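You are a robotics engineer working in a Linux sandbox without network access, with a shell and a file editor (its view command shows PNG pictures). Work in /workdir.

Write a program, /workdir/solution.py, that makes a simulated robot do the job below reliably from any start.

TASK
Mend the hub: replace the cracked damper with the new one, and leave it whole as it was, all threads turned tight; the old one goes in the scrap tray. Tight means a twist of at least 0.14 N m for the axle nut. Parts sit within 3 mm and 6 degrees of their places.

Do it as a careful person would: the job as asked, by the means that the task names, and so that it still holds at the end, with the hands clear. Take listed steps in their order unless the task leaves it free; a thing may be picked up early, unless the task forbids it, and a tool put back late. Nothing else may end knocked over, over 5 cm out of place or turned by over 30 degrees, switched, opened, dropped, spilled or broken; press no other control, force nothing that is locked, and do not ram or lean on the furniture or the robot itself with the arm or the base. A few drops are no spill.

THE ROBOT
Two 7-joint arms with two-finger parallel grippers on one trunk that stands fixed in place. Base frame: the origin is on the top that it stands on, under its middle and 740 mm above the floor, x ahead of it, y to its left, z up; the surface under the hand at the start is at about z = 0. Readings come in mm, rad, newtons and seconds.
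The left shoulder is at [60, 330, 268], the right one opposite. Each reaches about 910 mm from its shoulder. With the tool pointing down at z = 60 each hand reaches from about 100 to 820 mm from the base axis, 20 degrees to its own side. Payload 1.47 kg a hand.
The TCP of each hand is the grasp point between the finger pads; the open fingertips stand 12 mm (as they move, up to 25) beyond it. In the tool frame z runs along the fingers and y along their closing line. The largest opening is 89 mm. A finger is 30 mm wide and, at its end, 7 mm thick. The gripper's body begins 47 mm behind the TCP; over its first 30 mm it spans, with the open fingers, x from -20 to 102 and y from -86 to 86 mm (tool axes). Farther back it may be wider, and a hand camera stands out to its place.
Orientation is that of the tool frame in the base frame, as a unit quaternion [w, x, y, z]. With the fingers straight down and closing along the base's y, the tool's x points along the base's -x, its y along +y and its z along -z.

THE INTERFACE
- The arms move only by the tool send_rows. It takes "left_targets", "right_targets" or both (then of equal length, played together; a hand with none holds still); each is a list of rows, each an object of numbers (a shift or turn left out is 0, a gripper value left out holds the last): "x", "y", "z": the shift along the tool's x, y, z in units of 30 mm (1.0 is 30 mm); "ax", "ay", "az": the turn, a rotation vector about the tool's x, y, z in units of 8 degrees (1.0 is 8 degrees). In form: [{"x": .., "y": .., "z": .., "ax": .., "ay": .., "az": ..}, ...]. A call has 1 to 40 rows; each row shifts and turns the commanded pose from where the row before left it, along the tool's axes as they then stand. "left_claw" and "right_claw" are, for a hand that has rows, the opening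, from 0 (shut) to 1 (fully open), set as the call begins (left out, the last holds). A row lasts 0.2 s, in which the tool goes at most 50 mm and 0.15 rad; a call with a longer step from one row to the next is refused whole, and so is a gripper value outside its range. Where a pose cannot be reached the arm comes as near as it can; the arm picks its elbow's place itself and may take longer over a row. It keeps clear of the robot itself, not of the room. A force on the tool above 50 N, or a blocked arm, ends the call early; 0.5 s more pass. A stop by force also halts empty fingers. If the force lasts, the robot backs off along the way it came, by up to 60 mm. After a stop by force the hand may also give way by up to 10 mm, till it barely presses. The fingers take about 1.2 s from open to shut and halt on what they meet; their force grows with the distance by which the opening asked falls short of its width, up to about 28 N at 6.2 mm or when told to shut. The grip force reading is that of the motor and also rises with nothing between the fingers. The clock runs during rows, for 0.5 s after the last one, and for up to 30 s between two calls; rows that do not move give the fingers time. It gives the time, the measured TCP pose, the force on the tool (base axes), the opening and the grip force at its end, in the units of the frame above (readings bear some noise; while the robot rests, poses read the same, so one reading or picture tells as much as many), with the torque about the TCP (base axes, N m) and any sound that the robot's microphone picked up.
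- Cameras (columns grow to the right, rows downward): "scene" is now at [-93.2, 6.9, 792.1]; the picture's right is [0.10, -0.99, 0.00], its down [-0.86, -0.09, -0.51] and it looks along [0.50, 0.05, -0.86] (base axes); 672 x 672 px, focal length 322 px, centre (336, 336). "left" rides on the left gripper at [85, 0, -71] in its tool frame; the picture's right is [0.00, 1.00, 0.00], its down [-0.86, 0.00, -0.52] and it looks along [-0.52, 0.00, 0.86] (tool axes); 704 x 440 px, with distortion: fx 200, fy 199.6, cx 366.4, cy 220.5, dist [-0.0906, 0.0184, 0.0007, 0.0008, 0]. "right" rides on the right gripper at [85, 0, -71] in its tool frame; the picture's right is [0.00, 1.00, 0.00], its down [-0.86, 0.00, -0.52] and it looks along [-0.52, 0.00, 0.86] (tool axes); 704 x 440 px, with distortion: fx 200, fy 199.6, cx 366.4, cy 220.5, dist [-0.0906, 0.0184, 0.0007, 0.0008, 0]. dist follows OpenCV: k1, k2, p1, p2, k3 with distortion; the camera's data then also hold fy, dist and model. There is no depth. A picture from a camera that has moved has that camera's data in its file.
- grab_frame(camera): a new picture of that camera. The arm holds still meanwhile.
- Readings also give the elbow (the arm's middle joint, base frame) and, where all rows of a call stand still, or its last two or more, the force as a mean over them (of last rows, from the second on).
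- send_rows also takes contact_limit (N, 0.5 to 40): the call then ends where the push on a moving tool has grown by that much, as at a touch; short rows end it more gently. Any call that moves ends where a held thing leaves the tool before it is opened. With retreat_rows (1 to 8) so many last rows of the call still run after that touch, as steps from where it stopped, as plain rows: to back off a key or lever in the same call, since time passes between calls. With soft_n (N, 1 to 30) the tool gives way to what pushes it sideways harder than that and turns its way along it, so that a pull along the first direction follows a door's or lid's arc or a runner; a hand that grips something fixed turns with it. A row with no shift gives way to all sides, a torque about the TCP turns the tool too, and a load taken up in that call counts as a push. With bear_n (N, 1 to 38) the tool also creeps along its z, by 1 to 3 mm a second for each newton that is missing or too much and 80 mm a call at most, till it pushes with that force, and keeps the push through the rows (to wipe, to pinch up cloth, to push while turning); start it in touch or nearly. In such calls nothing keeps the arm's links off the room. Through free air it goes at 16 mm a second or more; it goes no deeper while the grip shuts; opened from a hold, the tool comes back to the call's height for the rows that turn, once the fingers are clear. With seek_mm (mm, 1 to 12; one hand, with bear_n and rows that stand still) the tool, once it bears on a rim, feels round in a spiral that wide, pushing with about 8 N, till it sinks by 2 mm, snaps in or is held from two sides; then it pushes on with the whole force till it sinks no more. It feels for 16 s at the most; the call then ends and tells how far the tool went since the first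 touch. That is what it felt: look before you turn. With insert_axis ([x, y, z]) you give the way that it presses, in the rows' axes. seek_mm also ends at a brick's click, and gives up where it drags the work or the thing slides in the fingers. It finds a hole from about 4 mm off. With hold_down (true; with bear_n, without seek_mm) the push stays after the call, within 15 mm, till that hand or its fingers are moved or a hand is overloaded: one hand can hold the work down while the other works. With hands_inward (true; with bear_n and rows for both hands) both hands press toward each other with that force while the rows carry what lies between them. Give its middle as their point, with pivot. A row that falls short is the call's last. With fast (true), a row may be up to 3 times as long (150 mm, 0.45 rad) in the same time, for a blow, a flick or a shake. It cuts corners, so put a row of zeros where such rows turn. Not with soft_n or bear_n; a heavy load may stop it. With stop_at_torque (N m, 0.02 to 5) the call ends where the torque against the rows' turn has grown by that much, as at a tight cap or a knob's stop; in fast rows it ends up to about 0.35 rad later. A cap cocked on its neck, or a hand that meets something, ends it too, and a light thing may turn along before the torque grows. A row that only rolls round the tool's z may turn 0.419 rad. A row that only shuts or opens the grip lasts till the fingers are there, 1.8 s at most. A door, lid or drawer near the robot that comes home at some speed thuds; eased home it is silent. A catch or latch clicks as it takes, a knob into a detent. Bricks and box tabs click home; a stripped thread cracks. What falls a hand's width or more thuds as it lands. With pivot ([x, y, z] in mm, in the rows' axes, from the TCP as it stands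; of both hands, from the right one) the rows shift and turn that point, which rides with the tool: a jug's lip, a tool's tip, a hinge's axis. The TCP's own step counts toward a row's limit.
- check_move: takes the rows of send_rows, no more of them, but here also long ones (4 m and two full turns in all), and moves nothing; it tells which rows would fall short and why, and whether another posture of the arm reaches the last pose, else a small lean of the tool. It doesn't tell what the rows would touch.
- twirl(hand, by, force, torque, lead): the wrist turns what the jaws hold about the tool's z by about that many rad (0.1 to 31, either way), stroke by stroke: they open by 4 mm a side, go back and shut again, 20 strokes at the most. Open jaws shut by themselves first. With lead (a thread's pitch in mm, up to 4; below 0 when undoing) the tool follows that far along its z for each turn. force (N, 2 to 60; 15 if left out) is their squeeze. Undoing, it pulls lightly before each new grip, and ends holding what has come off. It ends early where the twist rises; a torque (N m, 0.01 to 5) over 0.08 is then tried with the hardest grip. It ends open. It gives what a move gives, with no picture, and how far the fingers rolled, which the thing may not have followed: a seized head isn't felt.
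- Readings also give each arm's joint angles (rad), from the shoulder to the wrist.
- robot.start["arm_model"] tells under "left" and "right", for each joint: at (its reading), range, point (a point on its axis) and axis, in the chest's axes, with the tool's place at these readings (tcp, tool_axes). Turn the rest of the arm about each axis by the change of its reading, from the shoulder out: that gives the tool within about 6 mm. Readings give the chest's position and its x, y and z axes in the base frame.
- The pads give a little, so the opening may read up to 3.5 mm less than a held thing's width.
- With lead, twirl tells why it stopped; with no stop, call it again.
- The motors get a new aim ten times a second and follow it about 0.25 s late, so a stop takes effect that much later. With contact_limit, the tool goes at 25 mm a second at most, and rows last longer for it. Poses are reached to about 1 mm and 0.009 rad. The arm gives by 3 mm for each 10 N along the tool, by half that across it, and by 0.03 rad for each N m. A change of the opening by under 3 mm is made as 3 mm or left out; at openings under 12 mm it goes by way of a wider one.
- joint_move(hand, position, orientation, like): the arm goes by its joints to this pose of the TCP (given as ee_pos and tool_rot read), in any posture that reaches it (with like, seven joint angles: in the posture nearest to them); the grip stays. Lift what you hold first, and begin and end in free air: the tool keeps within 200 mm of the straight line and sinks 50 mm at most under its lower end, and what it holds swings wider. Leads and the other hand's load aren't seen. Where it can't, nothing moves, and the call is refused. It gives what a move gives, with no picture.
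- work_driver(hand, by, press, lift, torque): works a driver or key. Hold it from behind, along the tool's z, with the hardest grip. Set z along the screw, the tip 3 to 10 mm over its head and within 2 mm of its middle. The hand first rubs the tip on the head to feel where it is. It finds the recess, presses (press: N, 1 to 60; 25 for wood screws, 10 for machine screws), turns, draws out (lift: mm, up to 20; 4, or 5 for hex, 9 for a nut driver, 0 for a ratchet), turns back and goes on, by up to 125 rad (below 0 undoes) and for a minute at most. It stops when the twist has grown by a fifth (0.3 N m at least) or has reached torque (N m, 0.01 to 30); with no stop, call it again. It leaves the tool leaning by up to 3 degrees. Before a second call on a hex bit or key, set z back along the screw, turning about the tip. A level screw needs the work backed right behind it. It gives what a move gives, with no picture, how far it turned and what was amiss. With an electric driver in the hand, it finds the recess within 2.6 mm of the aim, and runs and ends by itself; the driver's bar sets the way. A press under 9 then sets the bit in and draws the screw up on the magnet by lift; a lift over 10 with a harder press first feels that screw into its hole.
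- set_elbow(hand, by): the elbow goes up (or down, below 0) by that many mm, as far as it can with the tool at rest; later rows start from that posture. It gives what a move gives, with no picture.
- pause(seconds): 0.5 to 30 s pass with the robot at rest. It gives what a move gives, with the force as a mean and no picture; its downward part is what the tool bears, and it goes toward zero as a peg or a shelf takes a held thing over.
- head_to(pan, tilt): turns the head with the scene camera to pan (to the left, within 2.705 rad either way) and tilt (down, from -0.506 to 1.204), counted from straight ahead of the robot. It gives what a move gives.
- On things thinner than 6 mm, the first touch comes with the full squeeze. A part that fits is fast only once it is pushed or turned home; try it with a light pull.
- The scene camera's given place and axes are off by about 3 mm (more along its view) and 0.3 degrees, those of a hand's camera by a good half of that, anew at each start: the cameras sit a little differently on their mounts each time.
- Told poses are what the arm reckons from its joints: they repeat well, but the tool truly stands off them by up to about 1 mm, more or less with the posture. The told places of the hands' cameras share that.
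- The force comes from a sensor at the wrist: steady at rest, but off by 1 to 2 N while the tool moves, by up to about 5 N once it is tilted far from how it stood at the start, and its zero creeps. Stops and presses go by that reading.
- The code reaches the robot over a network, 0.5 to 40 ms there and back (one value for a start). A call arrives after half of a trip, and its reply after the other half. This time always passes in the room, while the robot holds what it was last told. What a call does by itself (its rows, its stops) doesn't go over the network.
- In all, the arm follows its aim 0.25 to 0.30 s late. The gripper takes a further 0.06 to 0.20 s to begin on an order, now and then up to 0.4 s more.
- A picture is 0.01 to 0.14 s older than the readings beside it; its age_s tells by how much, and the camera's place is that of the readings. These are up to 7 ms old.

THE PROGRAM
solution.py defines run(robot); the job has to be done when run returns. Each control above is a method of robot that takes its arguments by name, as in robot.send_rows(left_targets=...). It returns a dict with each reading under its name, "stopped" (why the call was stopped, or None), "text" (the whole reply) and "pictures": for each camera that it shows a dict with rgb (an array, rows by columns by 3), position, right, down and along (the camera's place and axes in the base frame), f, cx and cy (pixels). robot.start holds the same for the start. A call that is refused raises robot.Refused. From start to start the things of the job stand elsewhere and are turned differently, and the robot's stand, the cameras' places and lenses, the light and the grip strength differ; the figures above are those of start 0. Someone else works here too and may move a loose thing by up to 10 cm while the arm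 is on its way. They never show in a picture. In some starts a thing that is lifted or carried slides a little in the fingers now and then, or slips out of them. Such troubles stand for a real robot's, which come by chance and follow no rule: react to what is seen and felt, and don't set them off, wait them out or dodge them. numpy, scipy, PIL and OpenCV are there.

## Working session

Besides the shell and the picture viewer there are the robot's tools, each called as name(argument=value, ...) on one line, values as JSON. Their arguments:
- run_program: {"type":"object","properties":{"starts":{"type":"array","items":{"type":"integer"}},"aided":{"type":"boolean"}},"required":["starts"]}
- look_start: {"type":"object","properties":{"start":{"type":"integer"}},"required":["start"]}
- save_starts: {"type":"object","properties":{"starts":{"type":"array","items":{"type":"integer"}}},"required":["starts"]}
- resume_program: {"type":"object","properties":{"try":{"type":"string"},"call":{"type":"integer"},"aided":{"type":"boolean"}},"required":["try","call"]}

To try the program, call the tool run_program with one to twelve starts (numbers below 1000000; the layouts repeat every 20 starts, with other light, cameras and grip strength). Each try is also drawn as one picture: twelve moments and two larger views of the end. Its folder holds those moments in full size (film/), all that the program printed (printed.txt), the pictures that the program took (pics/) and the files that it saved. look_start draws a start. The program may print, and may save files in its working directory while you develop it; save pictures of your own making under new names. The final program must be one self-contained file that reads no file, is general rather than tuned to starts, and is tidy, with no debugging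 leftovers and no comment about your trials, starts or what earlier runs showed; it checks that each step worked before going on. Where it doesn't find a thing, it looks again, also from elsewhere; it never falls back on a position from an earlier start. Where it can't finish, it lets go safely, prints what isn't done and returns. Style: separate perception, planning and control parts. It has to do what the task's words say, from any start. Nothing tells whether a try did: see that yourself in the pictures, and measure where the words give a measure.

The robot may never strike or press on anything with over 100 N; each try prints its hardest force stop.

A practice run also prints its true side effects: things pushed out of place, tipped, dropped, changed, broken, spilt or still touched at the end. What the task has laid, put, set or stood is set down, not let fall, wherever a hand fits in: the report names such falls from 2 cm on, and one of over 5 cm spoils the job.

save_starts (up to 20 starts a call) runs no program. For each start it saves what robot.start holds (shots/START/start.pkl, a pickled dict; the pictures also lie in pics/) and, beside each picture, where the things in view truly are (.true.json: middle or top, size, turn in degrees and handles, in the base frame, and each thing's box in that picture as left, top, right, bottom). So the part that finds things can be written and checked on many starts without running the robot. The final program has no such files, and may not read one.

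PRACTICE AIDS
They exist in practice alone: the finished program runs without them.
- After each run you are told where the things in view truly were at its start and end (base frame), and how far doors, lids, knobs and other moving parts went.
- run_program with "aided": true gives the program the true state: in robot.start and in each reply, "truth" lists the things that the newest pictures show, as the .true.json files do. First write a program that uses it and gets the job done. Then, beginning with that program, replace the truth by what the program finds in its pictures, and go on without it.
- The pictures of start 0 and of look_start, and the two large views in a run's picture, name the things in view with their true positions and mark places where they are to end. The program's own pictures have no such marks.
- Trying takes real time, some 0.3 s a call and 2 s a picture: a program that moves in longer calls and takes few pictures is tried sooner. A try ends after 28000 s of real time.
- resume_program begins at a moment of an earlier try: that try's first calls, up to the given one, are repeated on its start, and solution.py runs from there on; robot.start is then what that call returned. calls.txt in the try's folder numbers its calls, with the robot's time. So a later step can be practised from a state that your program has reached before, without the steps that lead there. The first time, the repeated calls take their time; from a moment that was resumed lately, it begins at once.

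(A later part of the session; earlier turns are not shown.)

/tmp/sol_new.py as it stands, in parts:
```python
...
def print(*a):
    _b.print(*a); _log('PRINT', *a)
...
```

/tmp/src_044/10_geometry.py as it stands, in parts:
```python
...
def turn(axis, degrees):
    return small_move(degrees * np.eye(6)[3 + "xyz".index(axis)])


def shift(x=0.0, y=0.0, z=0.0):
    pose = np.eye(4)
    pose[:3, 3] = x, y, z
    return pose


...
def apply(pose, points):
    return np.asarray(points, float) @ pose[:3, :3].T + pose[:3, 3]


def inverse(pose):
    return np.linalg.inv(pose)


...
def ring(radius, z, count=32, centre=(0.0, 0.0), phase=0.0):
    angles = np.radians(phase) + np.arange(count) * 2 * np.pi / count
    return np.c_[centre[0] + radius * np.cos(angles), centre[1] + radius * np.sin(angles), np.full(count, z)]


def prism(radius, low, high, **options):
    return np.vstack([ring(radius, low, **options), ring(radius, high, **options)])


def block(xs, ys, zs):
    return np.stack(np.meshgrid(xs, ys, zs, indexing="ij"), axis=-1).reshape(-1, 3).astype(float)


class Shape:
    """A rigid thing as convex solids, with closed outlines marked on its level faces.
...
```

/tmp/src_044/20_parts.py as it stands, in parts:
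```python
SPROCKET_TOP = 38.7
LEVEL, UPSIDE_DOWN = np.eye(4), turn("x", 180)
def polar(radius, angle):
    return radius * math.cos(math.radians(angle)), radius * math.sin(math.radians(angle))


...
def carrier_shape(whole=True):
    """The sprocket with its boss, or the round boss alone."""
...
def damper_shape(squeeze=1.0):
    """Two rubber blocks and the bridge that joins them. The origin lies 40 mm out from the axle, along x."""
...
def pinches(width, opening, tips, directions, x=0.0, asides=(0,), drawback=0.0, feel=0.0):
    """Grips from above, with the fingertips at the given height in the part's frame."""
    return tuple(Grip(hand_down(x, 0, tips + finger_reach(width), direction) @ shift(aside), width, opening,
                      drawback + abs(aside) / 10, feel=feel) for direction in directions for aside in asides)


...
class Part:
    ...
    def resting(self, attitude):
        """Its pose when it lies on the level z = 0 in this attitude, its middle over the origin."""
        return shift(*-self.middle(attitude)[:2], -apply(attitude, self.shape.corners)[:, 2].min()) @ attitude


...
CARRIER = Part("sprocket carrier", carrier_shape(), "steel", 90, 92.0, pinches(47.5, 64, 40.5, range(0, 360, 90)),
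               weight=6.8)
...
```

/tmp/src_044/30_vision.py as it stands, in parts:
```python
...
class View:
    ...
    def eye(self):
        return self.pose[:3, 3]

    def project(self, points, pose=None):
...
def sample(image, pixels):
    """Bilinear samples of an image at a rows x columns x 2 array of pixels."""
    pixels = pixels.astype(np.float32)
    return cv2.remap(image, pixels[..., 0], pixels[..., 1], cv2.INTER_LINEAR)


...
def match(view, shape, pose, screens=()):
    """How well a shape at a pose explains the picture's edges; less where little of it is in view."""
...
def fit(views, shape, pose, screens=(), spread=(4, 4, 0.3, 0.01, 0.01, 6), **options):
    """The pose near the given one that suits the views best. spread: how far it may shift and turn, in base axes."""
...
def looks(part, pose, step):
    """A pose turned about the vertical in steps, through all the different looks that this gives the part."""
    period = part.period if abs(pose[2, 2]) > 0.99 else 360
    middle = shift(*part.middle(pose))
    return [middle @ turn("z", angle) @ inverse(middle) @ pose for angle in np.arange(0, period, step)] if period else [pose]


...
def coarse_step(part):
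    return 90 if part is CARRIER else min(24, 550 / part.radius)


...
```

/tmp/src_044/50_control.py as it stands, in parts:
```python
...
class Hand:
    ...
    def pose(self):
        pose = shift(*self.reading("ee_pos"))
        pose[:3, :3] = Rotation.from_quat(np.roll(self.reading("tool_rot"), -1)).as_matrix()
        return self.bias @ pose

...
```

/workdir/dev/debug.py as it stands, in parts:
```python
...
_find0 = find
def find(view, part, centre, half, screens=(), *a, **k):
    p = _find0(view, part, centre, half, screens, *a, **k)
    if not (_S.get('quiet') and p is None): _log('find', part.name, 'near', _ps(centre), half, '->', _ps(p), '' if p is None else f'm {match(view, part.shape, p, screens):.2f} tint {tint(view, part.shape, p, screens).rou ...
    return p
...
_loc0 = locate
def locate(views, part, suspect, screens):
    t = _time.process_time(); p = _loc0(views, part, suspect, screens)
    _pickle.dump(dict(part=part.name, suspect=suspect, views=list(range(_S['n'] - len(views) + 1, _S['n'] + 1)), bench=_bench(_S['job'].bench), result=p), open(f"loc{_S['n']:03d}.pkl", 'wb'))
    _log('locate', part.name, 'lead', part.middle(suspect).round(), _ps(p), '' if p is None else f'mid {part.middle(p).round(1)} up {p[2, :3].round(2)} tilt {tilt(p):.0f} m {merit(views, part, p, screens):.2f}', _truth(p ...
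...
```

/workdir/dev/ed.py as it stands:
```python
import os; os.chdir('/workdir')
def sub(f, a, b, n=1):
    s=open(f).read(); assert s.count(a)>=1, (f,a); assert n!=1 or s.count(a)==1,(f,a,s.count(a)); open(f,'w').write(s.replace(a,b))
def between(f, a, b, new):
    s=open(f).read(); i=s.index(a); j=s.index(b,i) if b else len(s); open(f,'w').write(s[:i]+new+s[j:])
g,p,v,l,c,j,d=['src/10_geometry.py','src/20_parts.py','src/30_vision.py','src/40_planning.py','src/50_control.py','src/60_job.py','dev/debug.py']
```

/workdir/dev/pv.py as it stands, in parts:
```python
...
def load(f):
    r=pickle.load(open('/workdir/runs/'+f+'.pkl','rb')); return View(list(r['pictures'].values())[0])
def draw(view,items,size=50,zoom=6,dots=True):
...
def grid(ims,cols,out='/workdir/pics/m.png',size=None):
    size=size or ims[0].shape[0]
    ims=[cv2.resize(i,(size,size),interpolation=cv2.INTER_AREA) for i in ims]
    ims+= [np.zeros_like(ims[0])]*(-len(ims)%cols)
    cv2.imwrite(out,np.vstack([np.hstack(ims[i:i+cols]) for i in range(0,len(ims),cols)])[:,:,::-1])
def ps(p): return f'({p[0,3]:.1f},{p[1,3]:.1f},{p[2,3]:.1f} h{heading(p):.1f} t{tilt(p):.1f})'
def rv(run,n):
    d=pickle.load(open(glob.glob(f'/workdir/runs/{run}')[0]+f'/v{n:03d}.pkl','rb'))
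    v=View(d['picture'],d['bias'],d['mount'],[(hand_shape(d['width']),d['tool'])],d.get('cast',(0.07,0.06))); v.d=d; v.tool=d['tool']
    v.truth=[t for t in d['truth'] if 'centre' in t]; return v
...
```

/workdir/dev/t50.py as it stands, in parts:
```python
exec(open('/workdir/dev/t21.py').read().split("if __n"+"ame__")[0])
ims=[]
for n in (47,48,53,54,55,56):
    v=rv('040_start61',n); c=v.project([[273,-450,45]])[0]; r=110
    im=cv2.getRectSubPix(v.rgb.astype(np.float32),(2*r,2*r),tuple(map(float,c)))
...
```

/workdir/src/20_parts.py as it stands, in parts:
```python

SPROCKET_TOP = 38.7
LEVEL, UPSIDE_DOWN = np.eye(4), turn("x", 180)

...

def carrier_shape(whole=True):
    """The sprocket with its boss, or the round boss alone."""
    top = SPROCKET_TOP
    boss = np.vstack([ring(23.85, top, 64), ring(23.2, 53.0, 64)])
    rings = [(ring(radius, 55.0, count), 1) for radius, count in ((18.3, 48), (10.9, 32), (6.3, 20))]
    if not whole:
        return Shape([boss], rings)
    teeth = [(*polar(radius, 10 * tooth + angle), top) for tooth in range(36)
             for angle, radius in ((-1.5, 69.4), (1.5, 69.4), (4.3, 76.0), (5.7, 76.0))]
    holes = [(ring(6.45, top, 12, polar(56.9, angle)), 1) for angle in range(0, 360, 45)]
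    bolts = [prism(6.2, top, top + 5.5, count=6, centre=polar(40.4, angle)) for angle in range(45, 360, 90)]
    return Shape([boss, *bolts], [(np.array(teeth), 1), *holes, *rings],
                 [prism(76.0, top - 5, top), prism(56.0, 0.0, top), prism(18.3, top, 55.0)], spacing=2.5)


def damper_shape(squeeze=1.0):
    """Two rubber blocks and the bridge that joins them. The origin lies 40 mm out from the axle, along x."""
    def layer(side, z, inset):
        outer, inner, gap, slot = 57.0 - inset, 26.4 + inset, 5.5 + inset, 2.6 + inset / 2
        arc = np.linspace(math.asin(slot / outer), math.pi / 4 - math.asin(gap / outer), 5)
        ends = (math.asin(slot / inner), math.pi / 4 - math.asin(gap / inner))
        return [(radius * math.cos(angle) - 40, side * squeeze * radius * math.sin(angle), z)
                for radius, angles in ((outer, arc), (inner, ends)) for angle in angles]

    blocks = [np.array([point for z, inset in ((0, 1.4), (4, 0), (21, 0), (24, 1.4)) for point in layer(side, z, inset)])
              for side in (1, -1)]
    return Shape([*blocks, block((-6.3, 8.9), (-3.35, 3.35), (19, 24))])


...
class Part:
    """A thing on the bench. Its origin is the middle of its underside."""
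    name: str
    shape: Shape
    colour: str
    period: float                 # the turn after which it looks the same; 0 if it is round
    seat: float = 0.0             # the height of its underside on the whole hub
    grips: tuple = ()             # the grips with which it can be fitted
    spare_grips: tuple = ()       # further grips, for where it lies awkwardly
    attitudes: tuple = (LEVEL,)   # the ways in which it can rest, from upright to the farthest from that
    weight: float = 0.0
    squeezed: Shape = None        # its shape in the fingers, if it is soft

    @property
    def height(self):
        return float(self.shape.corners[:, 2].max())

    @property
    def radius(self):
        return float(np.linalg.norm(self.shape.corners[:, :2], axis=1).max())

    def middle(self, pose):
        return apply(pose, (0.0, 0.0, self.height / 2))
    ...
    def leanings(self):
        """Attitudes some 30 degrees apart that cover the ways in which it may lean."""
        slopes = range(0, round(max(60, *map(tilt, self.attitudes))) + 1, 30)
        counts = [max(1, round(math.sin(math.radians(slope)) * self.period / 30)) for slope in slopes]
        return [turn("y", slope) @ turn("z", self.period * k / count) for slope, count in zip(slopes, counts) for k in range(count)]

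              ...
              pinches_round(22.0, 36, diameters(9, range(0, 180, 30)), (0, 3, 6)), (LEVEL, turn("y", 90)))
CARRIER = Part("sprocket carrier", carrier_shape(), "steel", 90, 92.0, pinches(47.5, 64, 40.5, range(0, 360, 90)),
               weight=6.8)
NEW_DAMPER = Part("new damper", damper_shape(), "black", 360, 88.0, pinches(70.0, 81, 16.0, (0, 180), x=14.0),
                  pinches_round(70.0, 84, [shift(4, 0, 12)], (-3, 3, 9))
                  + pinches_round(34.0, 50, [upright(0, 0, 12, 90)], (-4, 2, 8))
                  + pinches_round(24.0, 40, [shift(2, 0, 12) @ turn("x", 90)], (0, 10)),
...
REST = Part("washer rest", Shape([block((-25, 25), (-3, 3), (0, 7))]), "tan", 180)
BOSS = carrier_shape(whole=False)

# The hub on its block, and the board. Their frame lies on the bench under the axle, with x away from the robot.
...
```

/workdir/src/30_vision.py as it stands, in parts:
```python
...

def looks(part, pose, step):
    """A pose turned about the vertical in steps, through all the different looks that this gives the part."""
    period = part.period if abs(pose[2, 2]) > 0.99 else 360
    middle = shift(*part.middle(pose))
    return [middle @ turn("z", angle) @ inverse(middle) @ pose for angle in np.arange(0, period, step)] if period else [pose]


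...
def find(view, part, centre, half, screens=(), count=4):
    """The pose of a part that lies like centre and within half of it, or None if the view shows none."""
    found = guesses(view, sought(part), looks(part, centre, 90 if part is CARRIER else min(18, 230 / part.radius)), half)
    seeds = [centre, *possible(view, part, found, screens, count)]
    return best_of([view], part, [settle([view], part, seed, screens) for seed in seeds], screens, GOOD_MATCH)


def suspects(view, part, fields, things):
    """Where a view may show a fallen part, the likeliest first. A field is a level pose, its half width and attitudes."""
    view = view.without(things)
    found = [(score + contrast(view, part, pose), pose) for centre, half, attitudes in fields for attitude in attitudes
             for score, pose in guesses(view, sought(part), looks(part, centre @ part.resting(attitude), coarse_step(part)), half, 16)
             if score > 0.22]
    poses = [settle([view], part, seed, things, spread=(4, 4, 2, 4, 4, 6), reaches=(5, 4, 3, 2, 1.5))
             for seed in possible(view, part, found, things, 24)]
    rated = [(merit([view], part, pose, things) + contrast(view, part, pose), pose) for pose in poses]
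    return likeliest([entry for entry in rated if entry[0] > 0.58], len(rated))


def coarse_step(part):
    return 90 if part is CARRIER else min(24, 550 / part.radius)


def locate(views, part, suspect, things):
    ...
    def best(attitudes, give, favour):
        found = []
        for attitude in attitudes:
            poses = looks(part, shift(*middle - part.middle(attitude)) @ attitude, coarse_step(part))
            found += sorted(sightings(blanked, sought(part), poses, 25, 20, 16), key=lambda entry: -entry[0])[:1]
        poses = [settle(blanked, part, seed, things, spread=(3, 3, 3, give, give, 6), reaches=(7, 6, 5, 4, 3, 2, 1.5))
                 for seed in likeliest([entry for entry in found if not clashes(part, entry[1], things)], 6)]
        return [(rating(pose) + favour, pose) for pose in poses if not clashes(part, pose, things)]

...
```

View /workdir/pics/m.png

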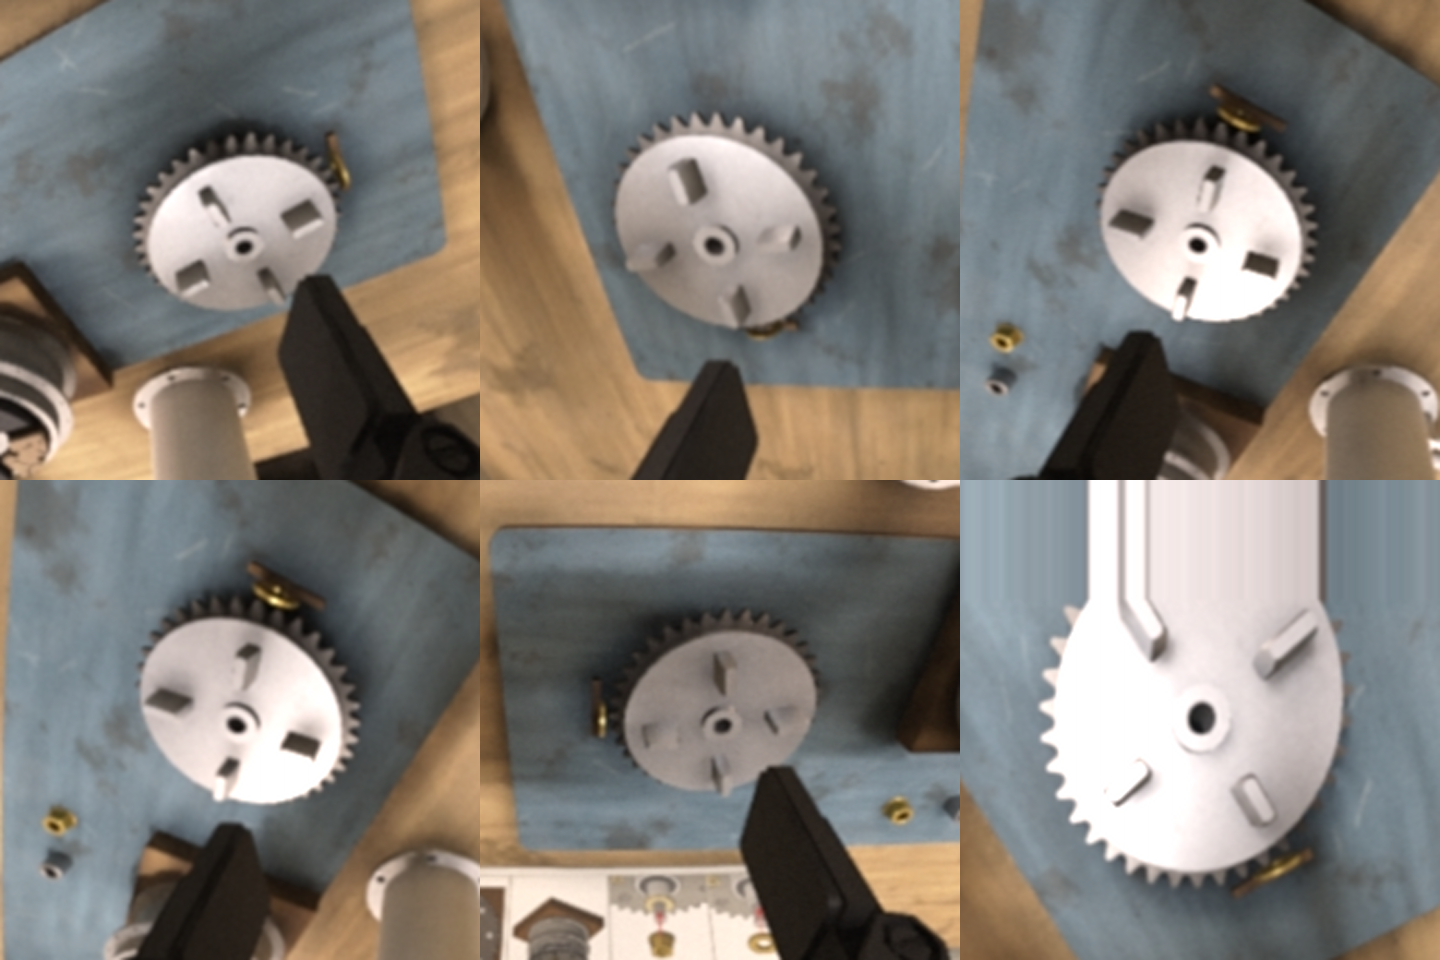

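```bash
cd /workdir; cat > dev/t51.py <<'E'
exec(open('/workdir/dev/t21.py').read().split("if __n"+"ame__")[0])
vs=[rv('040_start61',n) for n in (47,48,53,54,55,56,57,58,59)]
P=shift(273,-450,67)@turn('z',99)@turn('x',180)
# overhead rectifications at several heights
rows=[]
for z in (0,16,21):
    row=[]
    for v in (vs[1],vs[3],vs[5],vs[4]):
        s=np.arange(-80,80,0.5); pts=block(s,s,[z]).reshape(len(s),-1,3).swapaxes(0,1)
        im=sample(v.rgb,v.project(apply(P,pts))); im=(255*np.clip(im/np.percentile(im,99.5),0,1)**1.3).astype(np.uint8).copy()
        for r in (10,30,50,65): cv2.circle(im,(160,160),2*r,(255,0,255),1)
        row.append(im)
    rows+=row
grid(rows,4,size=360)
E
python3 dev/t51.py
```

```text
(no output)
```

View /workdir/pics/m.png

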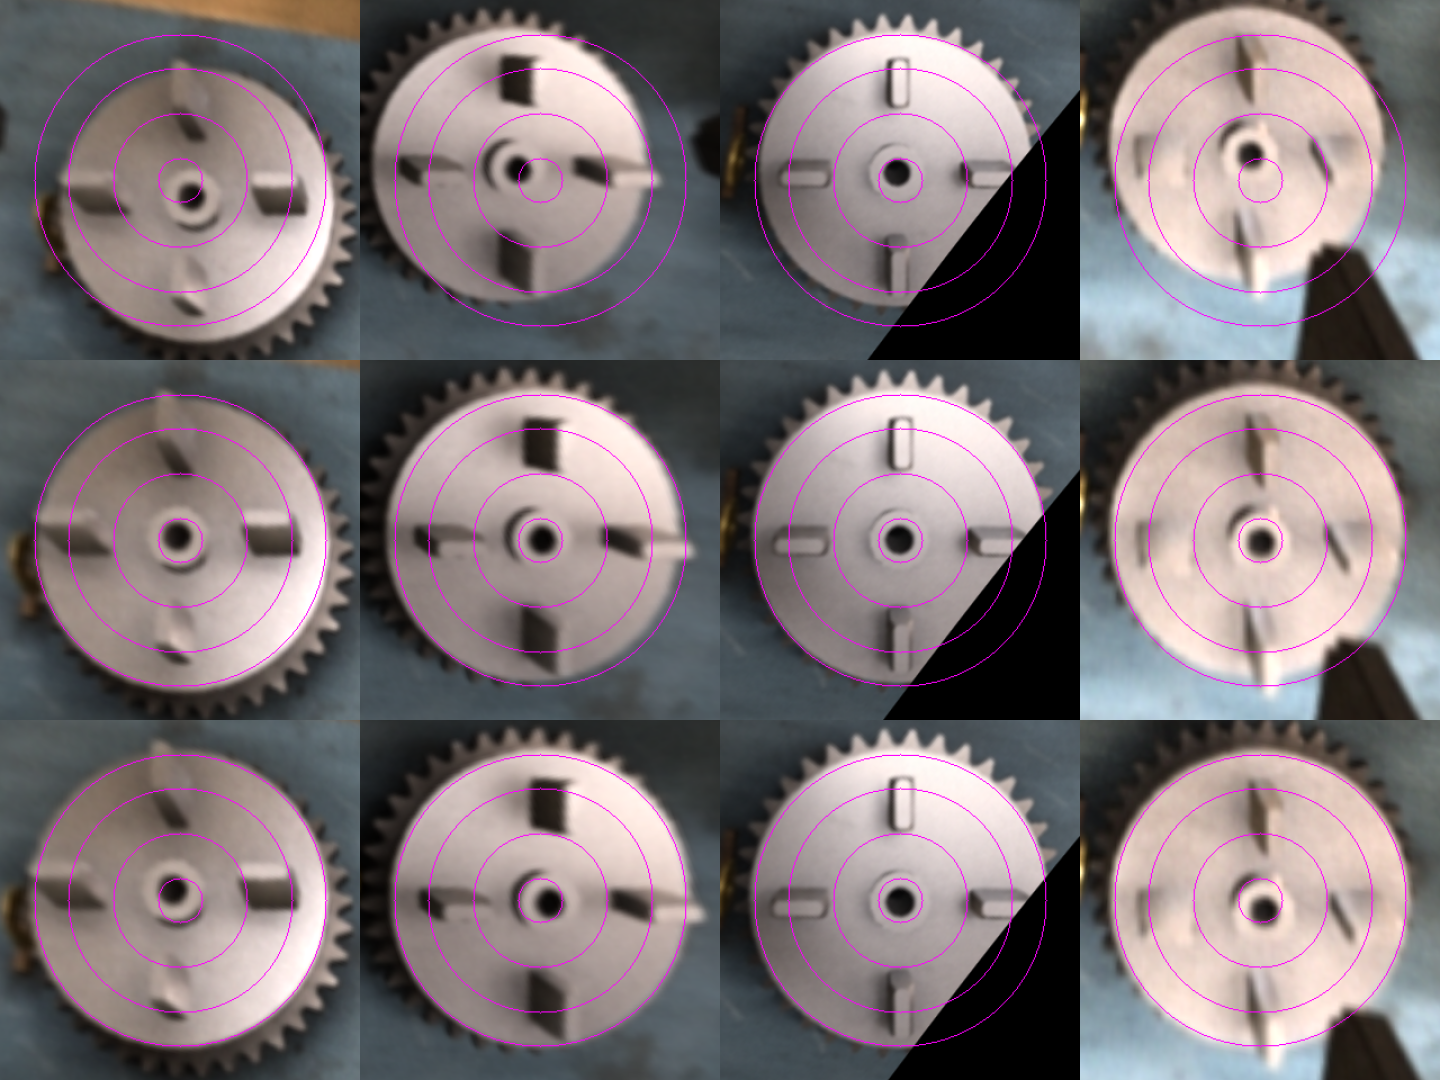

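```bash
cd /workdir; cat > dev/t52.py <<'E'
exec(open('/workdir/dev/t21.py').read().split("if __n"+"ame__")[0])
vs=[rv('040_start61',n) for n in (47,48,53,54,55,56,57,58,59)]
P=shift(273,-450,67)@turn('z',99)@turn('x',180)
def mk(q,which=None):
    R,zp,r0,r1,t,t0,rs,zs,zt,rb=q
    vanes=[apply(turn('z',a),np.vstack([block((r0,r1),(-t,t),(zp,)),block((r0,r1),(-t0,t0),(0,))])) for a in range(0,360,90)]
    teeth = [(*polar(radius, 10 * tooth + angle), zt) for tooth in range(36) for angle, radius in ((-1.5, 69.4), (1.5, 69.4), (4.3, 76.0), (5.7, 76.0))]
    return Shape([*vanes,prism(rs,zs,zp,count=32)],[(ring(R,zp,64),-1),(ring(rb,zs,20),-1),(np.array(teeth),-1)],[prism(R,zp,zt),prism(76,zt,38.7)],spacing=2.5)
q=np.array([66,21,31,53,4.5,4.5,12.5,15,33.7,6.3])
for it in range(3):
    P=fit(vs,mk(q),P,(),(2,2,0.3,0.01,0.01,2)); print(ps(P))
    for k in range(len(q)):
        ds=np.arange(-2,2.1,0.5)/(1+it/2); sc=[np.mean([match(v,s,P) for v in vs]) for s in (mk(q+d*np.eye(len(q))[k]) for d in ds)]
        q[k]+=ds[np.argmax(sc)]
    print(q,max(sc))
s=mk(q); print([round(match(v,s,P),2) for v in vs])
grid([draw(v,[(s,P,())],size=z,zoom=4) for v,z in ((vs[1],70),(vs[3],70),(vs[5],110),(vs[4],70))],2,size=560)
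E
python3 dev/t52.py
```

```text
(272.2,-450.9,67.9 h98.7 t180.0)
[67.  21.  32.  53.   5.   3.  13.  14.  33.2  6.8] 0.6578760105325763
(272.2,-450.6,67.3 h98.7 t180.0)
[67.   20.   31.33 54.    4.67  3.   13.   14.   32.53  6.47] 0.6632815250655509
(272.2,-450.6,66.6 h98.7 t180.0)
[67.25 20.   31.33 53.75  4.67  3.   13.   13.75 31.53  6.72] 0.6632756457204595
[0.69, 0.64, 0.69, 0.66, 0.55, 0.71, 0.68, 0.57, 0.78]
```

View /workdir/pics/m.png

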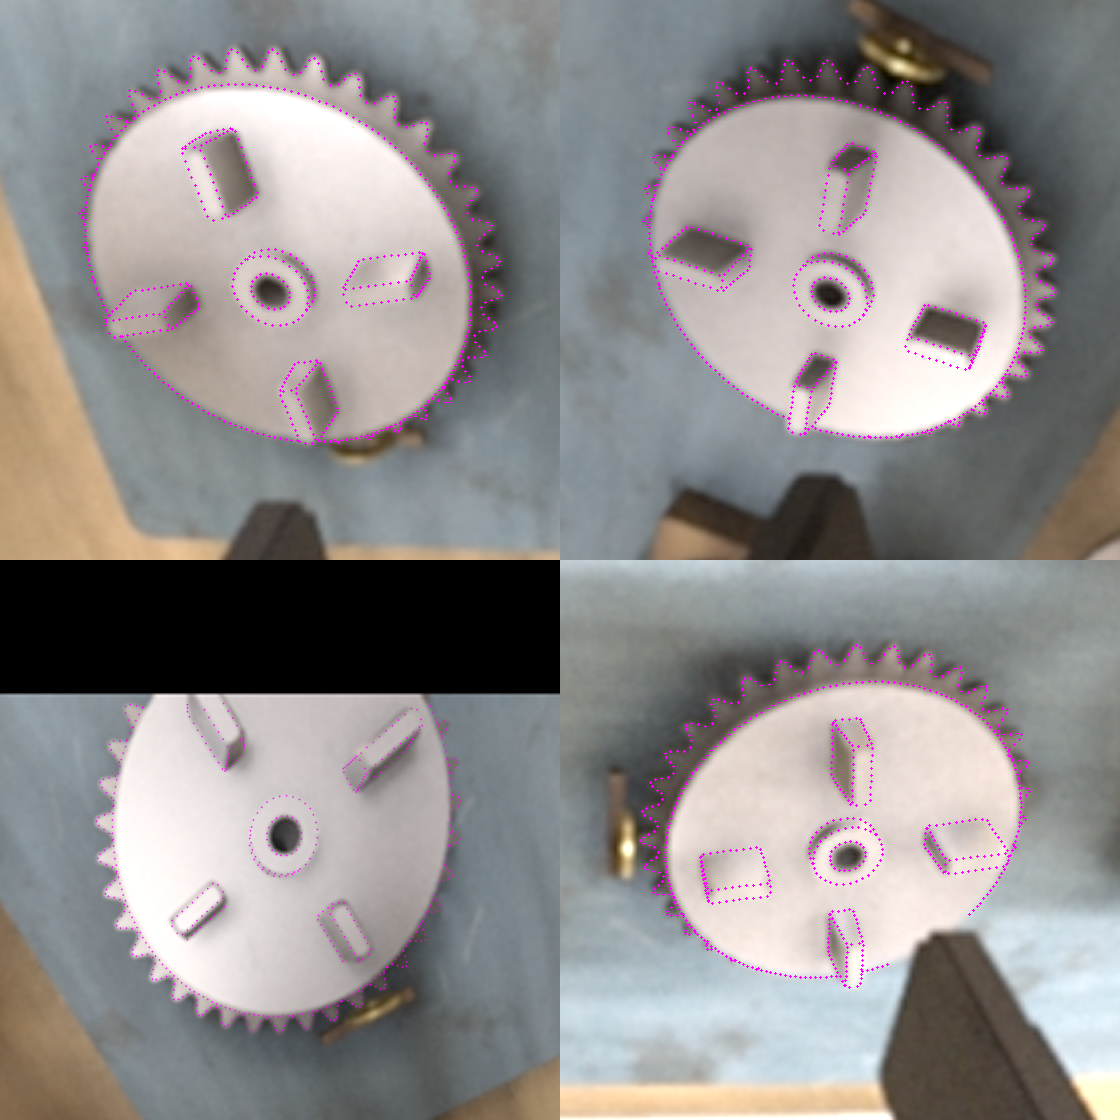

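```bash
cd /workdir; for f in runs/*/log.txt; do if grep -q "sprocket carrier slipped" $f; then echo "$f: $(grep -m1 -A400 'sprocket carrier slipped' $f | grep -m1 -E '(suspects|locate) sprocket.*TRUE' | sed 's/.*TRUE//') | hub $(grep -m1 '^\[[0-9]*\] hub True' $f | cut -d' ' -f4) | $(grep -c 'FORCED DROP sprocket' $f) | $(grep Stopped $f | cut -c1-70)"; fi; done; ls runs/031_start10 runs/031_start24 runs/026_start47 | head -80 | tr '\n' ' '
```

```text
runs/013_start10/log.txt:  | hub  | 0 | [314] PRINT Stopped: the sprocket carrier slipped out of the fingers. 
runs/019_start12/log.txt:  234,-105,92/119 h-90 t0 16s | hub (234.0,-105.7,0.0 | 1 | [1881] PRINT Stopped: too many mishaps. Not done: put the cracked damp
runs/019_start14/log.txt:  352,-364,12/40 h125 t180 12s | hub (284.0,-155.5,0.0 | 1 | [554] PRINT Stopped: the sprocket carrier is not to be seen. Not done:
runs/019_start16/log.txt:  327,-447,12/40 h100 t180 10s | hub (284.0,-205.4,0.0 | 1 | [696] PRINT Stopped: the sprocket carrier is not to be seen. Not done:
runs/019_start17/log.txt:  336,-320,12/40 h-90 t0 12s | hub (283.4,-155.8,0.0 | 1 | 
runs/019_start20/log.txt:  284,-105,92/119 h-90 t0 14s | hub (284.2,-105.5,0.0 | 1 | [922] PRINT Stopped: too many mishaps. Not done: put the cracked dampe
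runs/019_start22/log.txt:  326,-450,12/40 h100 t180 10s | hub (285.1,-205.2,0.0 | 1 | [489] PRINT Stopped: the sprocket carrier is not to be seen. Not done:
runs/021_start36/log.txt:  334,-362,12/40 h-90 t0 6s | hub (284.3,-204.8,0.0 | 0 | 
runs/023_start24/log.txt:  234,-205,92/119 h-90 t0 6s | hub (234.5,-204.6,0.0 | 1 | [1088] PRINT Stopped: too many mishaps. Not done: fit the new damper; 
runs/023_start42/log.txt:  284,-205,92/119 h-90 t0 7s | hub (283.6,-204.8,0.0 | 1 | 
runs/023_start43/log.txt:  288,-395,12/40 h-90 t0 5s | hub (234.6,-205.1,0.0 | 1 | 
runs/023_start44/log.txt:  234,-205,92/119 h-90 t0 5s | hub (234.7,-204.9,0.0 | 1 | [1488] PRINT Stopped: too many mishaps. Not done: fit the new damper; 
runs/023_start45/log.txt:  361,-368,12/40 h114 t180 7s | hub (283.4,-155.2,0.0 | 1 | [853] PRINT Stopped: the sprocket carrier is not to be seen. Not done:
runs/026_start47/log.txt:  | hub (234.4,-155.1,0.0 | 0 | 
runs/026_start57/log.txt:  | hub (284.0,-154.6,0.0 | 0 | 
runs/031_start10/log.txt:  253,-90,50/149 h-116 t54 9s | hub (234.2,-54.8,0.0 | 1 | [1726] PRINT Stopped: the sprocket carrier is not to be seen. Not done
runs/031_start15/log.txt:  284,-155,92/119 h-90 t0 9s | hub (283.4,-155.5,0.0 | 1 | [2064] PRINT Stopped: too many mishaps. Not done: refit the washer; re
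runs/031_start24/log.txt:  261,-304,-4/81 h-88 t68 5s | hub (234.5,-204.6,0.0 | 1 | [842] PRINT Stopped: the sprocket carrier is not to be seen. Not done:
runs/031_start39/log.txt:  284,-105,92/119 h-90 t0 6s | hub (284.3,-104.4,0.0 | 1 | 
runs/031_start41/log.txt:  281,-374,12/40 h-88 t0 5s | hub (234.7,-204.4,0.0 | 1 | 
runs/037_start60/log.txt:  | hub (283.6,-105.1,0.0 | 0 | 
runs/037_start61/log.txt:  | hub (234.0,-206.0,0.0 | 0 | [2620] PRINT Stopped: too many mishaps. Not done: put the cracked damp
runs/037_start64/log.txt:  | hub (235.5,-204.3,0.0 | 0 | [2475] PRINT Stopped: too many mishaps. Not done: put the cracked damp
runs/039_start62/log.txt:  | hub (284.3,-205.2,0.0 | 0 | 
runs/040_start50/log.txt:  289,-243,12/40 h-90 t0 10s | hub (234.5,-55.8,0.0 | 1 | 
runs/040_start61/log.txt:  273,-450,12/40 h99 t180 10s | hub (233.7,-205.7,0.0 | 1 | [766] PRINT Stopped: the sprocket carrier is not to be seen. Not done:
runs/026_start47: calls.txt film film.png loc018.pkl loc037.pkl loc040.pkl log.txt pics printed.txt solution.py state0024.pkl state0047.pkl state0074.pkl state0089.pkl state0104.pkl state0115.pkl state0145.pkl state0148.pkl state0167.pkl state0187.pkl state0202.pkl state0216.pkl state0231.pkl state0261.pkl sus015.pkl sus034.pkl v001.pkl v002.pkl v003.pkl v004.pkl v005.pkl v006.pkl v007.pkl v008.pkl v009.pkl v010.pkl v011.pkl v012.pkl v013.pkl v014.pkl v015.pkl v016.pkl v017.pkl v018.pkl v019.pkl v020.pkl v021.pkl v022.pkl v023.pkl v024.pkl v025.pkl v026.pkl v027.pkl v028.pkl v029.pkl v030.pkl v031.pkl v032.pkl v033.pkl v034.pkl v035.pkl v036.pkl v037.pkl v038.pkl v039.pkl v040.pkl v041.pkl v042.pkl v043.pkl v044.pkl v045.pkl v046.pkl v047.pkl v048.pkl v049.pkl v050.pkl v051.pkl v052.pkl v053.pkl 
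```

```bash
cd /workdir; for r in 021_start36 026_start47 026_start57 037_start60 037_start61 037_start64 039_start62 031_start10 031_start24; do echo "== $r"; f=runs/$r/log.txt; grep -m1 -B3 'sprocket carrier slipped' $f | grep -E "send|FORCED" | cut -c1-130; grep -m1 -A60 'sprocket carrier slipped' $f | grep -E '(suspects|locate) sprocket|=====' | head -4 | cut -c1-200; done
```

```text
== 021_start36
[501]    . send_ r 3  (339.2,-394.2,93.3 h0.3 t0.3) F [0.2, 0.3, -6.5] Tz 0.01 w 47.3 j7 -0.5 elb [12, -254, 552]  
[504]    . send_ r 15  (318.8,-323.1,263.9 h-0.1 t0.5) F [0.4, 0.3, 0.4] Tz 0.01 w 22.9 j7 -0.4 elb [-91, -197, 488] STOP stopped 
[506]    . send_ r 1 {'right_claw': 0.7191011235955056} (318.4,-323.2,264.3 h-0.2 t0.6) F [0.2, 0.1, 0.4] Tz 0.0 w 64.5 j7 -0.4 el
[508] ===== refit the sprocket carrier
[512] suspects sprocket carrier 2 ['(334.8,-362.1,13.1 h0.2 t0.5)'] TRUE 334,-362,12/40 h-90 t0 6s
[529] locate sprocket carrier (334.6,-362.6,12.6 h0.2 t0.0) mid [ 334.6 -362.6   40.1] up [0. 0. 1.] tilt 0 m 0.75 TRUE 334,-362,12/40 h-90 t0 4s
[559] ===== refit the collar
== 026_start47
[371]    . send_ r 1 {'right_claw': 0.0} (234.4,-154.5,155.4 h0.1 t0.2) F [0.1, -0.4, 1.0] Tz 0.01 w 47.2 J 0.3 -0.8 0.5 2.9 0.4 1
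[373]    . send_ r 13  (235.0,-153.7,230.3 h0.1 t0.2) F [0.0, 0.0, 0.8] Tz 0.0 w 22.9 J 0.3 -0.9 0.4 2.7 0.3 1.3 0.5 ez 489 STOP s
[375]    . send_ r 1 {'right_claw': 0.7191011235955056} (235.0,-153.8,230.0 h0.1 t0.3) F [0.0, 0.0, 0.6] Tz 0.0 w 63.6 J 0.3 -0.9 
[380] ===== take off the sprocket carrier
[386] suspects sprocket carrier 3 ['(219.8,-46.3,59.5 h-104.9 t63.7)']  8s
[407] locate sprocket carrier lead [195. -46.  72.] None   5s
[426] locate sprocket carrier lead [ 235. -155.  119.] (234.8,-154.8,92.0 h0.5 t0.0) mid [ 234.8 -154.8  119.5] up [ 0. -0.  1.] tilt 0 m 0.70  7s
== 026_start57
[629]    . send_ r 3  (339.0,-343.3,92.7 h0.0 t0.2) F [0.2, -0.1, -6.7] Tz 0.0 w 47.3 J -0.0 -0.4 -0.0 2.9 -0.0 0.7 -0.0 ez 557  
[630]    . send_ r 15  (340.4,-343.7,214.3 h-0.2 t0.4) F [0.2, 0.1, 0.7] Tz -0.01 w 19.7 J -0.0 -0.7 -0.0 2.7 -0.0 1.1 -0.0 ez 530
[632]    . send_ r 1 {'right_claw': 0.7191011235955056} (340.6,-343.6,214.1 h-0.1 t0.3) F [0.2, 0.1, 0.6] Tz -0.01 w 64.3 J -0.0 -
[635] ===== refit the sprocket carrier
[638] suspects sprocket carrier 3 ['(339.8,-343.8,12.3 h-0.2 t0.4)']  8s
[658] locate sprocket carrier lead [ 340. -344.   40.] (339.5,-343.8,12.3 h-0.2 t0.0) mid [ 339.5 -343.8   39.8] up [0. 0. 1.] tilt 0 m 0.76  7s
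[692] ===== refit the collar
== 037_start60
[454]    . send_ r 3  (337.7,-292.5,92.3 h0.1 t0.5) F [-0.3, 0.1, -7.1] Tz 0.01 w 47.2 J 0.5 -0.4 -0.4 2.9 -0.3 0.7 0.3 ez 553  
[456]    . send_ r 15  (311.9,-205.2,262.9 h0.0 t0.3) F [-0.5, 0.4, -0.1] Tz 0.01 w 23.8 J 0.6 -0.7 -0.1 2.5 -0.1 1.3 0.5 ez 527 S
[458]    . send_ r 1 {'right_claw': 0.7191011235955056} (311.7,-204.8,262.7 h0.0 t0.3) F [-0.2, 0.2, -0.1] Tz 0.02 w 63.6 J 0.6 -0
[460] ===== refit the sprocket carrier
[462] suspects sprocket carrier 3 ['(323.8,-242.4,14.3 h0.5 t1.6)']  13s
[488] locate sprocket carrier lead [ 324. -243.   42.] (323.5,-242.3,14.3 h-89.5 t1.7) mid [ 323.6 -243.1   41.8] up [-0.03 -0.    1.  ] tilt 2 m 0.78  10s
[526] ===== refit the collar
== 037_start61
[325]    . send_ r 13  (235.3,-204.7,259.7 h0.1 t0.4) F [0.2, -0.4, -7.2] Tz 0.01 w 47.3 J 0.2 -1.0 0.3 2.7 0.2 1.5 0.3 ez 467  
[329]    . send_ r 17  (288.9,-393.3,167.9 h-0.3 t0.2) F [-0.4, -0.3, 0.5] Tz 0.0 w 16.1 J -0.1 -0.8 -0.2 2.9 -0.2 1.1 -0.1 ez 505
[330]    . send_ r 1 {'right_claw': 0.7191011235955056} (288.7,-393.4,168.1 h-0.3 t0.3) F [0.2, -0.8, 0.2] Tz 0.0 w 64.5 J -0.1 -0
[335] ===== take off the sprocket carrier
[341] suspects sprocket carrier 7 ['(289.2,-393.1,14.2 h0.1 t0.5)']  13s
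[366] locate sprocket carrier lead [ 289. -393.   42.] (288.2,-392.8,12.4 h0.1 t0.0) mid [ 288.2 -392.8   39.9] up [ 0. -0.  1.] tilt 0 m 0.74  10s
[383] suspects sprocket carrier 5 ['(253.8,-460.4,13.9 h-2.3 t0.6)']  13s
== 037_start64
[316]    . send_ r 13  (234.0,-205.3,260.2 h0.3 t0.2) F [0.1, 0.2, -7.1] Tz 0.0 w 47.2 J 0.2 -1.0 0.3 2.7 0.3 1.5 0.3 ez 463  
[320]    . send_ r 17  (289.4,-394.8,104.4 h0.3 t0.0) F [0.0, 0.0, 0.0] Tz 0.0 w 4.3 J -0.1 -0.7 -0.2 3.0 -0.2 0.8 -0.1 ez 528 STO
[322]    . send_ r 1 {'right_claw': 0.7191011235955056} (289.3,-394.8,104.3 h0.3 t0.0) F [-0.1, 0.1, 0.0] Tz 0.0 w 63.6 J -0.1 -0.
[328] ===== take off the sprocket carrier
[333] suspects sprocket carrier 3 ['(292.0,-394.6,13.1 h-0.1 t0.4)']  12s
[358] locate sprocket carrier lead [ 292. -395.   41.] (291.5,-394.7,13.0 h-0.1 t0.0) mid [ 291.5 -394.7   40.5] up [0. 0. 1.] tilt 0 m 0.76  9s
[390] ===== find the cracked damper
== 039_start62
[325]    . send_ r 14  (283.9,-206.4,258.9 h0.0 t0.2) F [0.0, -0.4, -7.4] Tz 0.0 w 47.2 J 0.3 -0.8 0.2 2.6 0.1 1.3 0.4 ez 509  
[329]    . send_ r 17  (340.0,-394.7,116.7 h0.0 t0.1) F [-0.2, 0.0, -0.2] Tz 0.01 w 9.6 J 0.1 -0.5 -0.3 2.8 -0.2 0.8 -0.1 ez 550 S
[331]    . send_ r 1 {'right_claw': 0.7191011235955056} (340.0,-394.8,116.7 h0.0 t0.2) F [-0.2, -0.2, -0.2] Tz 0.0 w 63.7 J 0.1 -0
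[334] ===== take off the sprocket carrier
[339] suspects sprocket carrier 2 ['(257.9,-156.0,136.3 h176.4 t29.5)']  12s
[364] locate sprocket carrier lead [ 244. -156.  160.] None   6s
[385] locate sprocket carrier lead [ 339. -394.   42.] (338.2,-393.9,12.5 h-0.3 t0.0) mid [ 338.2 -393.9   40. ] up [-0. -0.  1.] tilt 0 m 0.72  8s
== 031_start10
[1247]    . send_ r 14  (239.5,-78.2,263.2 h0.3 t0.2) F [-0.4, 0.7, -7.1] Tz 0.01 w 47.2 J 0.6 -0.6 0.3 2.5 0.2 1.3 0.8 ez 536  ['
[1247] FORCED DROP sprocket carrier (240.5,-78.7,200.1 h-0.0 t0.3)
[1248]    . send_ r 1 {'right_claw': 0.7191011235955056} (233.4,-55.7,263.2 h0.8 t0.2) F [-0.5, 0.8, -0.3] Tz 0.01 w 64.0 J 0.6 -0
[1250] ===== refit the sprocket carrier
[1253] suspects sprocket carrier 2 ['(189.6,-112.1,62.3 h-82.3 t58.4)'] TRUE 253,-90,50/149 h-116 t54 9s
[1276] locate sprocket carrier lead [ 191. -135.   77.] None  TRUE 253,-90,50/149 h-116 t54 7s
[1305] locate sprocket carrier lead [195.  50.  72.] None  TRUE 253,-90,50/149 h-116 t54 0s
== 031_start24
[503]    . send_ r 4  (247.3,-253.6,263.9 h0.0 t0.2) F [0.2, -0.1, -7.6] Tz -0.01 w 47.2 J 0.0 -1.0 0.2 2.7 0.2 1.5 0.1 ez 459  
[503] FORCED DROP sprocket carrier (248.2,-252.4,199.4 h0.1 t0.0)
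[504]    . send_ r 2 {'right_claw': 0.7191011235955056} (261.0,-300.9,264.7 h0.0 t0.3) F [0.4, -0.4, -0.8] Tz -0.01 w 64.0 J -0.0 
[510] ===== take off the sprocket carrier
[516] suspects sprocket carrier 1 ['(241.7,-384.5,61.7 h-76.8 t51.5)'] TRUE 261,-304,-4/81 h-88 t68 5s
[534] locate sprocket carrier lead [ 220. -385.   79.] None  TRUE 261,-304,-4/81 h-88 t68 3s
[542] suspects sprocket carrier 3 ['(226.5,-377.6,61.3 h-157.9 t59.7)'] TRUE 261,-304,-4/81 h-88 t68 9s
```

```bash
cd /workdir; cat > /tmp/e1.py <<'E'
exec(open('/workdir/dev/ed.py').read())
sub(g,"SPROCKET_TOP = 38.7\n","SPROCKET_TOP, PLATE_BOTTOM = 38.7, 20.5\n") if "SPROCKET_TOP = 38.7" in open(g).read() else sub(p,"SPROCKET_TOP = 38.7\n","SPROCKET_TOP, PLATE_BOTTOM = 38.7, 20.5\n")
between(p,"def carrier_shape(","def damper_shape(",'''def carrier_shape(whole=True):
    """The sprocket with a boss and bolts on top, and a plate with a spigot and vanes beneath. Or only what is round of that."""
    top, bottom, plate = SPROCKET_TOP, SPROCKET_TOP - 6, PLATE_BOTTOM
    solids = [np.vstack([ring(23.85, top, 64), ring(23.2, 53.0, 64)]), prism(13.0, 14.0, plate)]
    marks = [(ring(radius, 55.0, count), 1) for radius, count in ((18.3, 48), (10.9, 32), (6.3, 20))]
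    marks += [(ring(67.0, plate, 64), -1), (ring(6.5, 14.0, 20), -1)]
    plain = [prism(76.0, bottom, top), prism(67.0, plate, top), prism(18.3, top, 55.0)]
    if whole:
        teeth = [polar(radius, 10 * tooth + angle) for tooth in range(36)
                 for angle, radius in ((-1.5, 69.4), (1.5, 69.4), (4.3, 76.0), (5.7, 76.0))]
        vane = np.vstack([block((31.3, 53.7), (-half, half), (z,)) for half, z in ((3.0, 0.0), (4.7, plate))])
        marks += [(np.array([(x, y, z) for x, y in teeth]), facing) for z, facing in ((top, 1), (bottom, -1))]
        marks += [(ring(6.45, top, 12, polar(56.9, angle)), 1) for angle in range(0, 360, 45)]
        solids += [prism(6.2, top, top + 5.5, count=6, centre=polar(40.4, angle)) for angle in range(45, 360, 90)]
        solids += [apply(turn("z", angle), vane) for angle in range(0, 360, 90)]
    return Shape(solids, marks, plain, spacing=2.5 if whole else 1.5)


''')
sub(p,'''    spare_grips: tuple = ()       # further grips, for where it lies awkwardly
    attitudes: tuple = (LEVEL,)   # the ways in which it can rest, from upright to the farthest from that
    weight: float = 0.0
    squeezed: Shape = None        # its shape in the fingers, if it is soft
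''','''    spare_grips: tuple = ()       # further grips, for where it lies awkwardly
    attitudes: tuple = (LEVEL,)   # the ways in which it can rest, from upright to the farthest from that
    underside_grips: tuple = ()   # grips from which the other hand can take it over, to turn it upright
    weight: float = 0.0
    squeezed: Shape = None        # its shape in the fingers, if it is soft
    core: Shape = None            # its round features, if it is first sought by these alone
''')
sub(p,'''        counts = [max(1, round(math.sin(math.radians(slope)) * self.period / 30)) for slope in slopes]
''','''        counts = [1 if self.core else max(1, round(math.sin(math.radians(slope)) * self.period / 30)) for slope in slopes]
''')
sub(p,'''range(0, 360, 90)),
               weight=6.8)
''','''range(0, 360, 90)),
               attitudes=(LEVEL, UPSIDE_DOWN), weight=6.8, core=carrier_shape(whole=False),
               underside_grips=tuple(replace(grip, tool=UPSIDE_DOWN @ grip.tool)
                                     for grip in pinches(26.0, 34, -PLATE_BOTTOM, range(0, 360, 90), feel=1.5)))
''')
sub(p,"BOSS = carrier_shape(whole=False)\n","")
between(v,"def looks(","def find(",'''def looks(part, pose, arc):
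    """A pose turned about the vertical through all the looks that this gives the part. Each step moves its rim by about arc."""
    period = 360 if abs(pose[2, 2]) < 0.99 else 0 if part.core else part.period
    step, middle = 24 if part.core else min(24, math.degrees(arc / part.radius)), shift(*part.middle(pose))
    return [middle @ turn("z", angle) @ inverse(middle) @ pose for angle in np.arange(0, period, step)] or [pose]


def sought(part):
    """The shape to slide over a picture."""
    return part.core or part.shape


def settle(views, part, seed, screens, **options):
    """A part's pose, fitted from a sighting."""
    if part.core:
        core = fit(views, part.core, seed, screens, **options)
        seed = max((core @ turn("z", angle) for angle in np.arange(-part.period / 2, part.period / 2, 1.5)),
                   key=lambda pose: sum(match(view, part.shape, pose, screens) for view in views))
    return fit(views, part.shape, seed, screens, **options)


''')
sub(v,"looks(part, centre, 90 if part is CARRIER else min(18, 230 / part.radius))","looks(part, centre, 3.9)")
sub(v,"looks(part, centre @ part.resting(attitude), coarse_step(part))","looks(part, centre @ part.resting(attitude), 9.6)")
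sub(v,"@ attitude, coarse_step(part))","@ attitude, 9.6)")
between(v,"def coarse_step(","def locate(","")
E
python3 /tmp/e1.py; grep -n "BOSS\|coarse_step" src/*.py dev/debug.py; cat > dev/t53.py <<'E'
exec(open('/workdir/dev/t21.py').read().split("if __n"+"ame__")[0])
from multiprocessing import Pool
fs=[f for f in sorted(glob.glob('/workdir/runs/0[234]*/sus*.pkl')+glob.glob('/workdir/runs/0[234]*/loc*.pkl')) if int(f.split('/')[-2][:3])>=23]
import collections
seen=collections.Counter(); keep=[]
for f in fs:
    d=pickle.load(open(f,'rb'))
    if d['part']!='sprocket carrier': continue
    k=(f.split('/')[-2],f.split('/')[-1][:3]); seen[k]+=1
    if seen[k]<=int(sys.argv[1]) and (k[1]=='sus' or len(sys.argv)>2) and any(t['name']=='sprocket carrier' for t in rv(k[0],d.get('view') or d['views'][0]).truth): keep.append(f)
with Pool(2) as P: R=[r for r in P.map(job,keep,1) if r]
for ok,txt,dt,n in R: print('ok ' if ok else 'BAD',txt,f'{dt:.0f}s')
E
time python3 dev/t53.py 2
```

```text
BAD 3_24 v47 sprocket  true [234.0, -205.0, 119.0] t0 far 1 err [67] m [(0.24, 0.4)] 6s
BAD 3_42 v36 sprocket  true [284.0, -205.0, 119.0] t0 far 1 err [] m [] 6s
ok  3_43 v43 sprocket  true [288.0, -395.0, 40.0] t0 far 2 err [0, 116, 241] m [(0.79, 0.08), (0.29, 0.35), (0.23, 0.4)] 6s
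BAD 3_44 v47 sprocket  true [234.0, -205.0, 119.0] t0 far 1 err [] m [] 6s
BAD 3_44 v54 sprocket  true [234.0, -206.0, 119.0] t0 far 2 err [] m [] 6s
BAD 3_45 v38 sprocket  true [361.0, -368.0, 40.0] t180 far 128 err [193] m [(0.29, 0.4)] 6s
BAD 3_45 v42 sprocket  true [361.0, -368.0, 40.0] t180 far 149 err [277, 165, 284, 168] m [(0.25, 0.4), (0.24, 0.4), (0.22, 0.4)] 6s
BAD 1_10 v103 sprocket  true [253.0, -90.0, 149.0] t54 far 38 err [] m [] 6s
BAD 1_10 v110 sprocket  true [253.0, -90.0, 149.0] t54 far 90 err [] m [] 6s
BAD 1_15 v59 sprocket  true [284.0, -155.0, 119.0] t0 far 1 err [] m [] 6s
BAD 1_24 v47 sprocket  true [261.0, -304.0, 81.0] t68 far 5 err [115, 139, 116] m [(0.28, 0.4), (0.3, 0.32), (0.2, 0.4)] 6s
BAD 1_24 v51 sprocket  true [261.0, -304.0, 81.0] t68 far 58 err [] m [] 6s
BAD 1_39 v124 sprocket  true [284.0, -105.0, 119.0] t0 far 1 err [] m [] 6s
ok  1_41 v34 sprocket  true [281.0, -374.0, 40.0] t0 far 19 err [0] m [(0.77, 0.08)] 6s
ok  0_50 v37 sprocket  true [289.0, -243.0, 40.0] t0 far 1 err [1, 113, 180, 268] m [(0.74, 0.07), (0.28, 0.32), (0.19, 0.4)] 6s
BAD 0_61 v35 sprocket  true [273.0, -450.0, 40.0] t180 far 102 err [79, 105, 186, 222, 165] m [(0.65, 0.16), (0.41, 0.26), (0.24, 0.4)] 6s
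BAD 0_61 v36 sprocket  true [273.0, -450.0, 40.0] t180 far 151 err [187, 173, 216] m [(0.32, 0.4), (0.24, 0.4), (0.29, 0.31)] 6s
real	0m54.725s
user	1m40.821s
sys	0m0.418s
```

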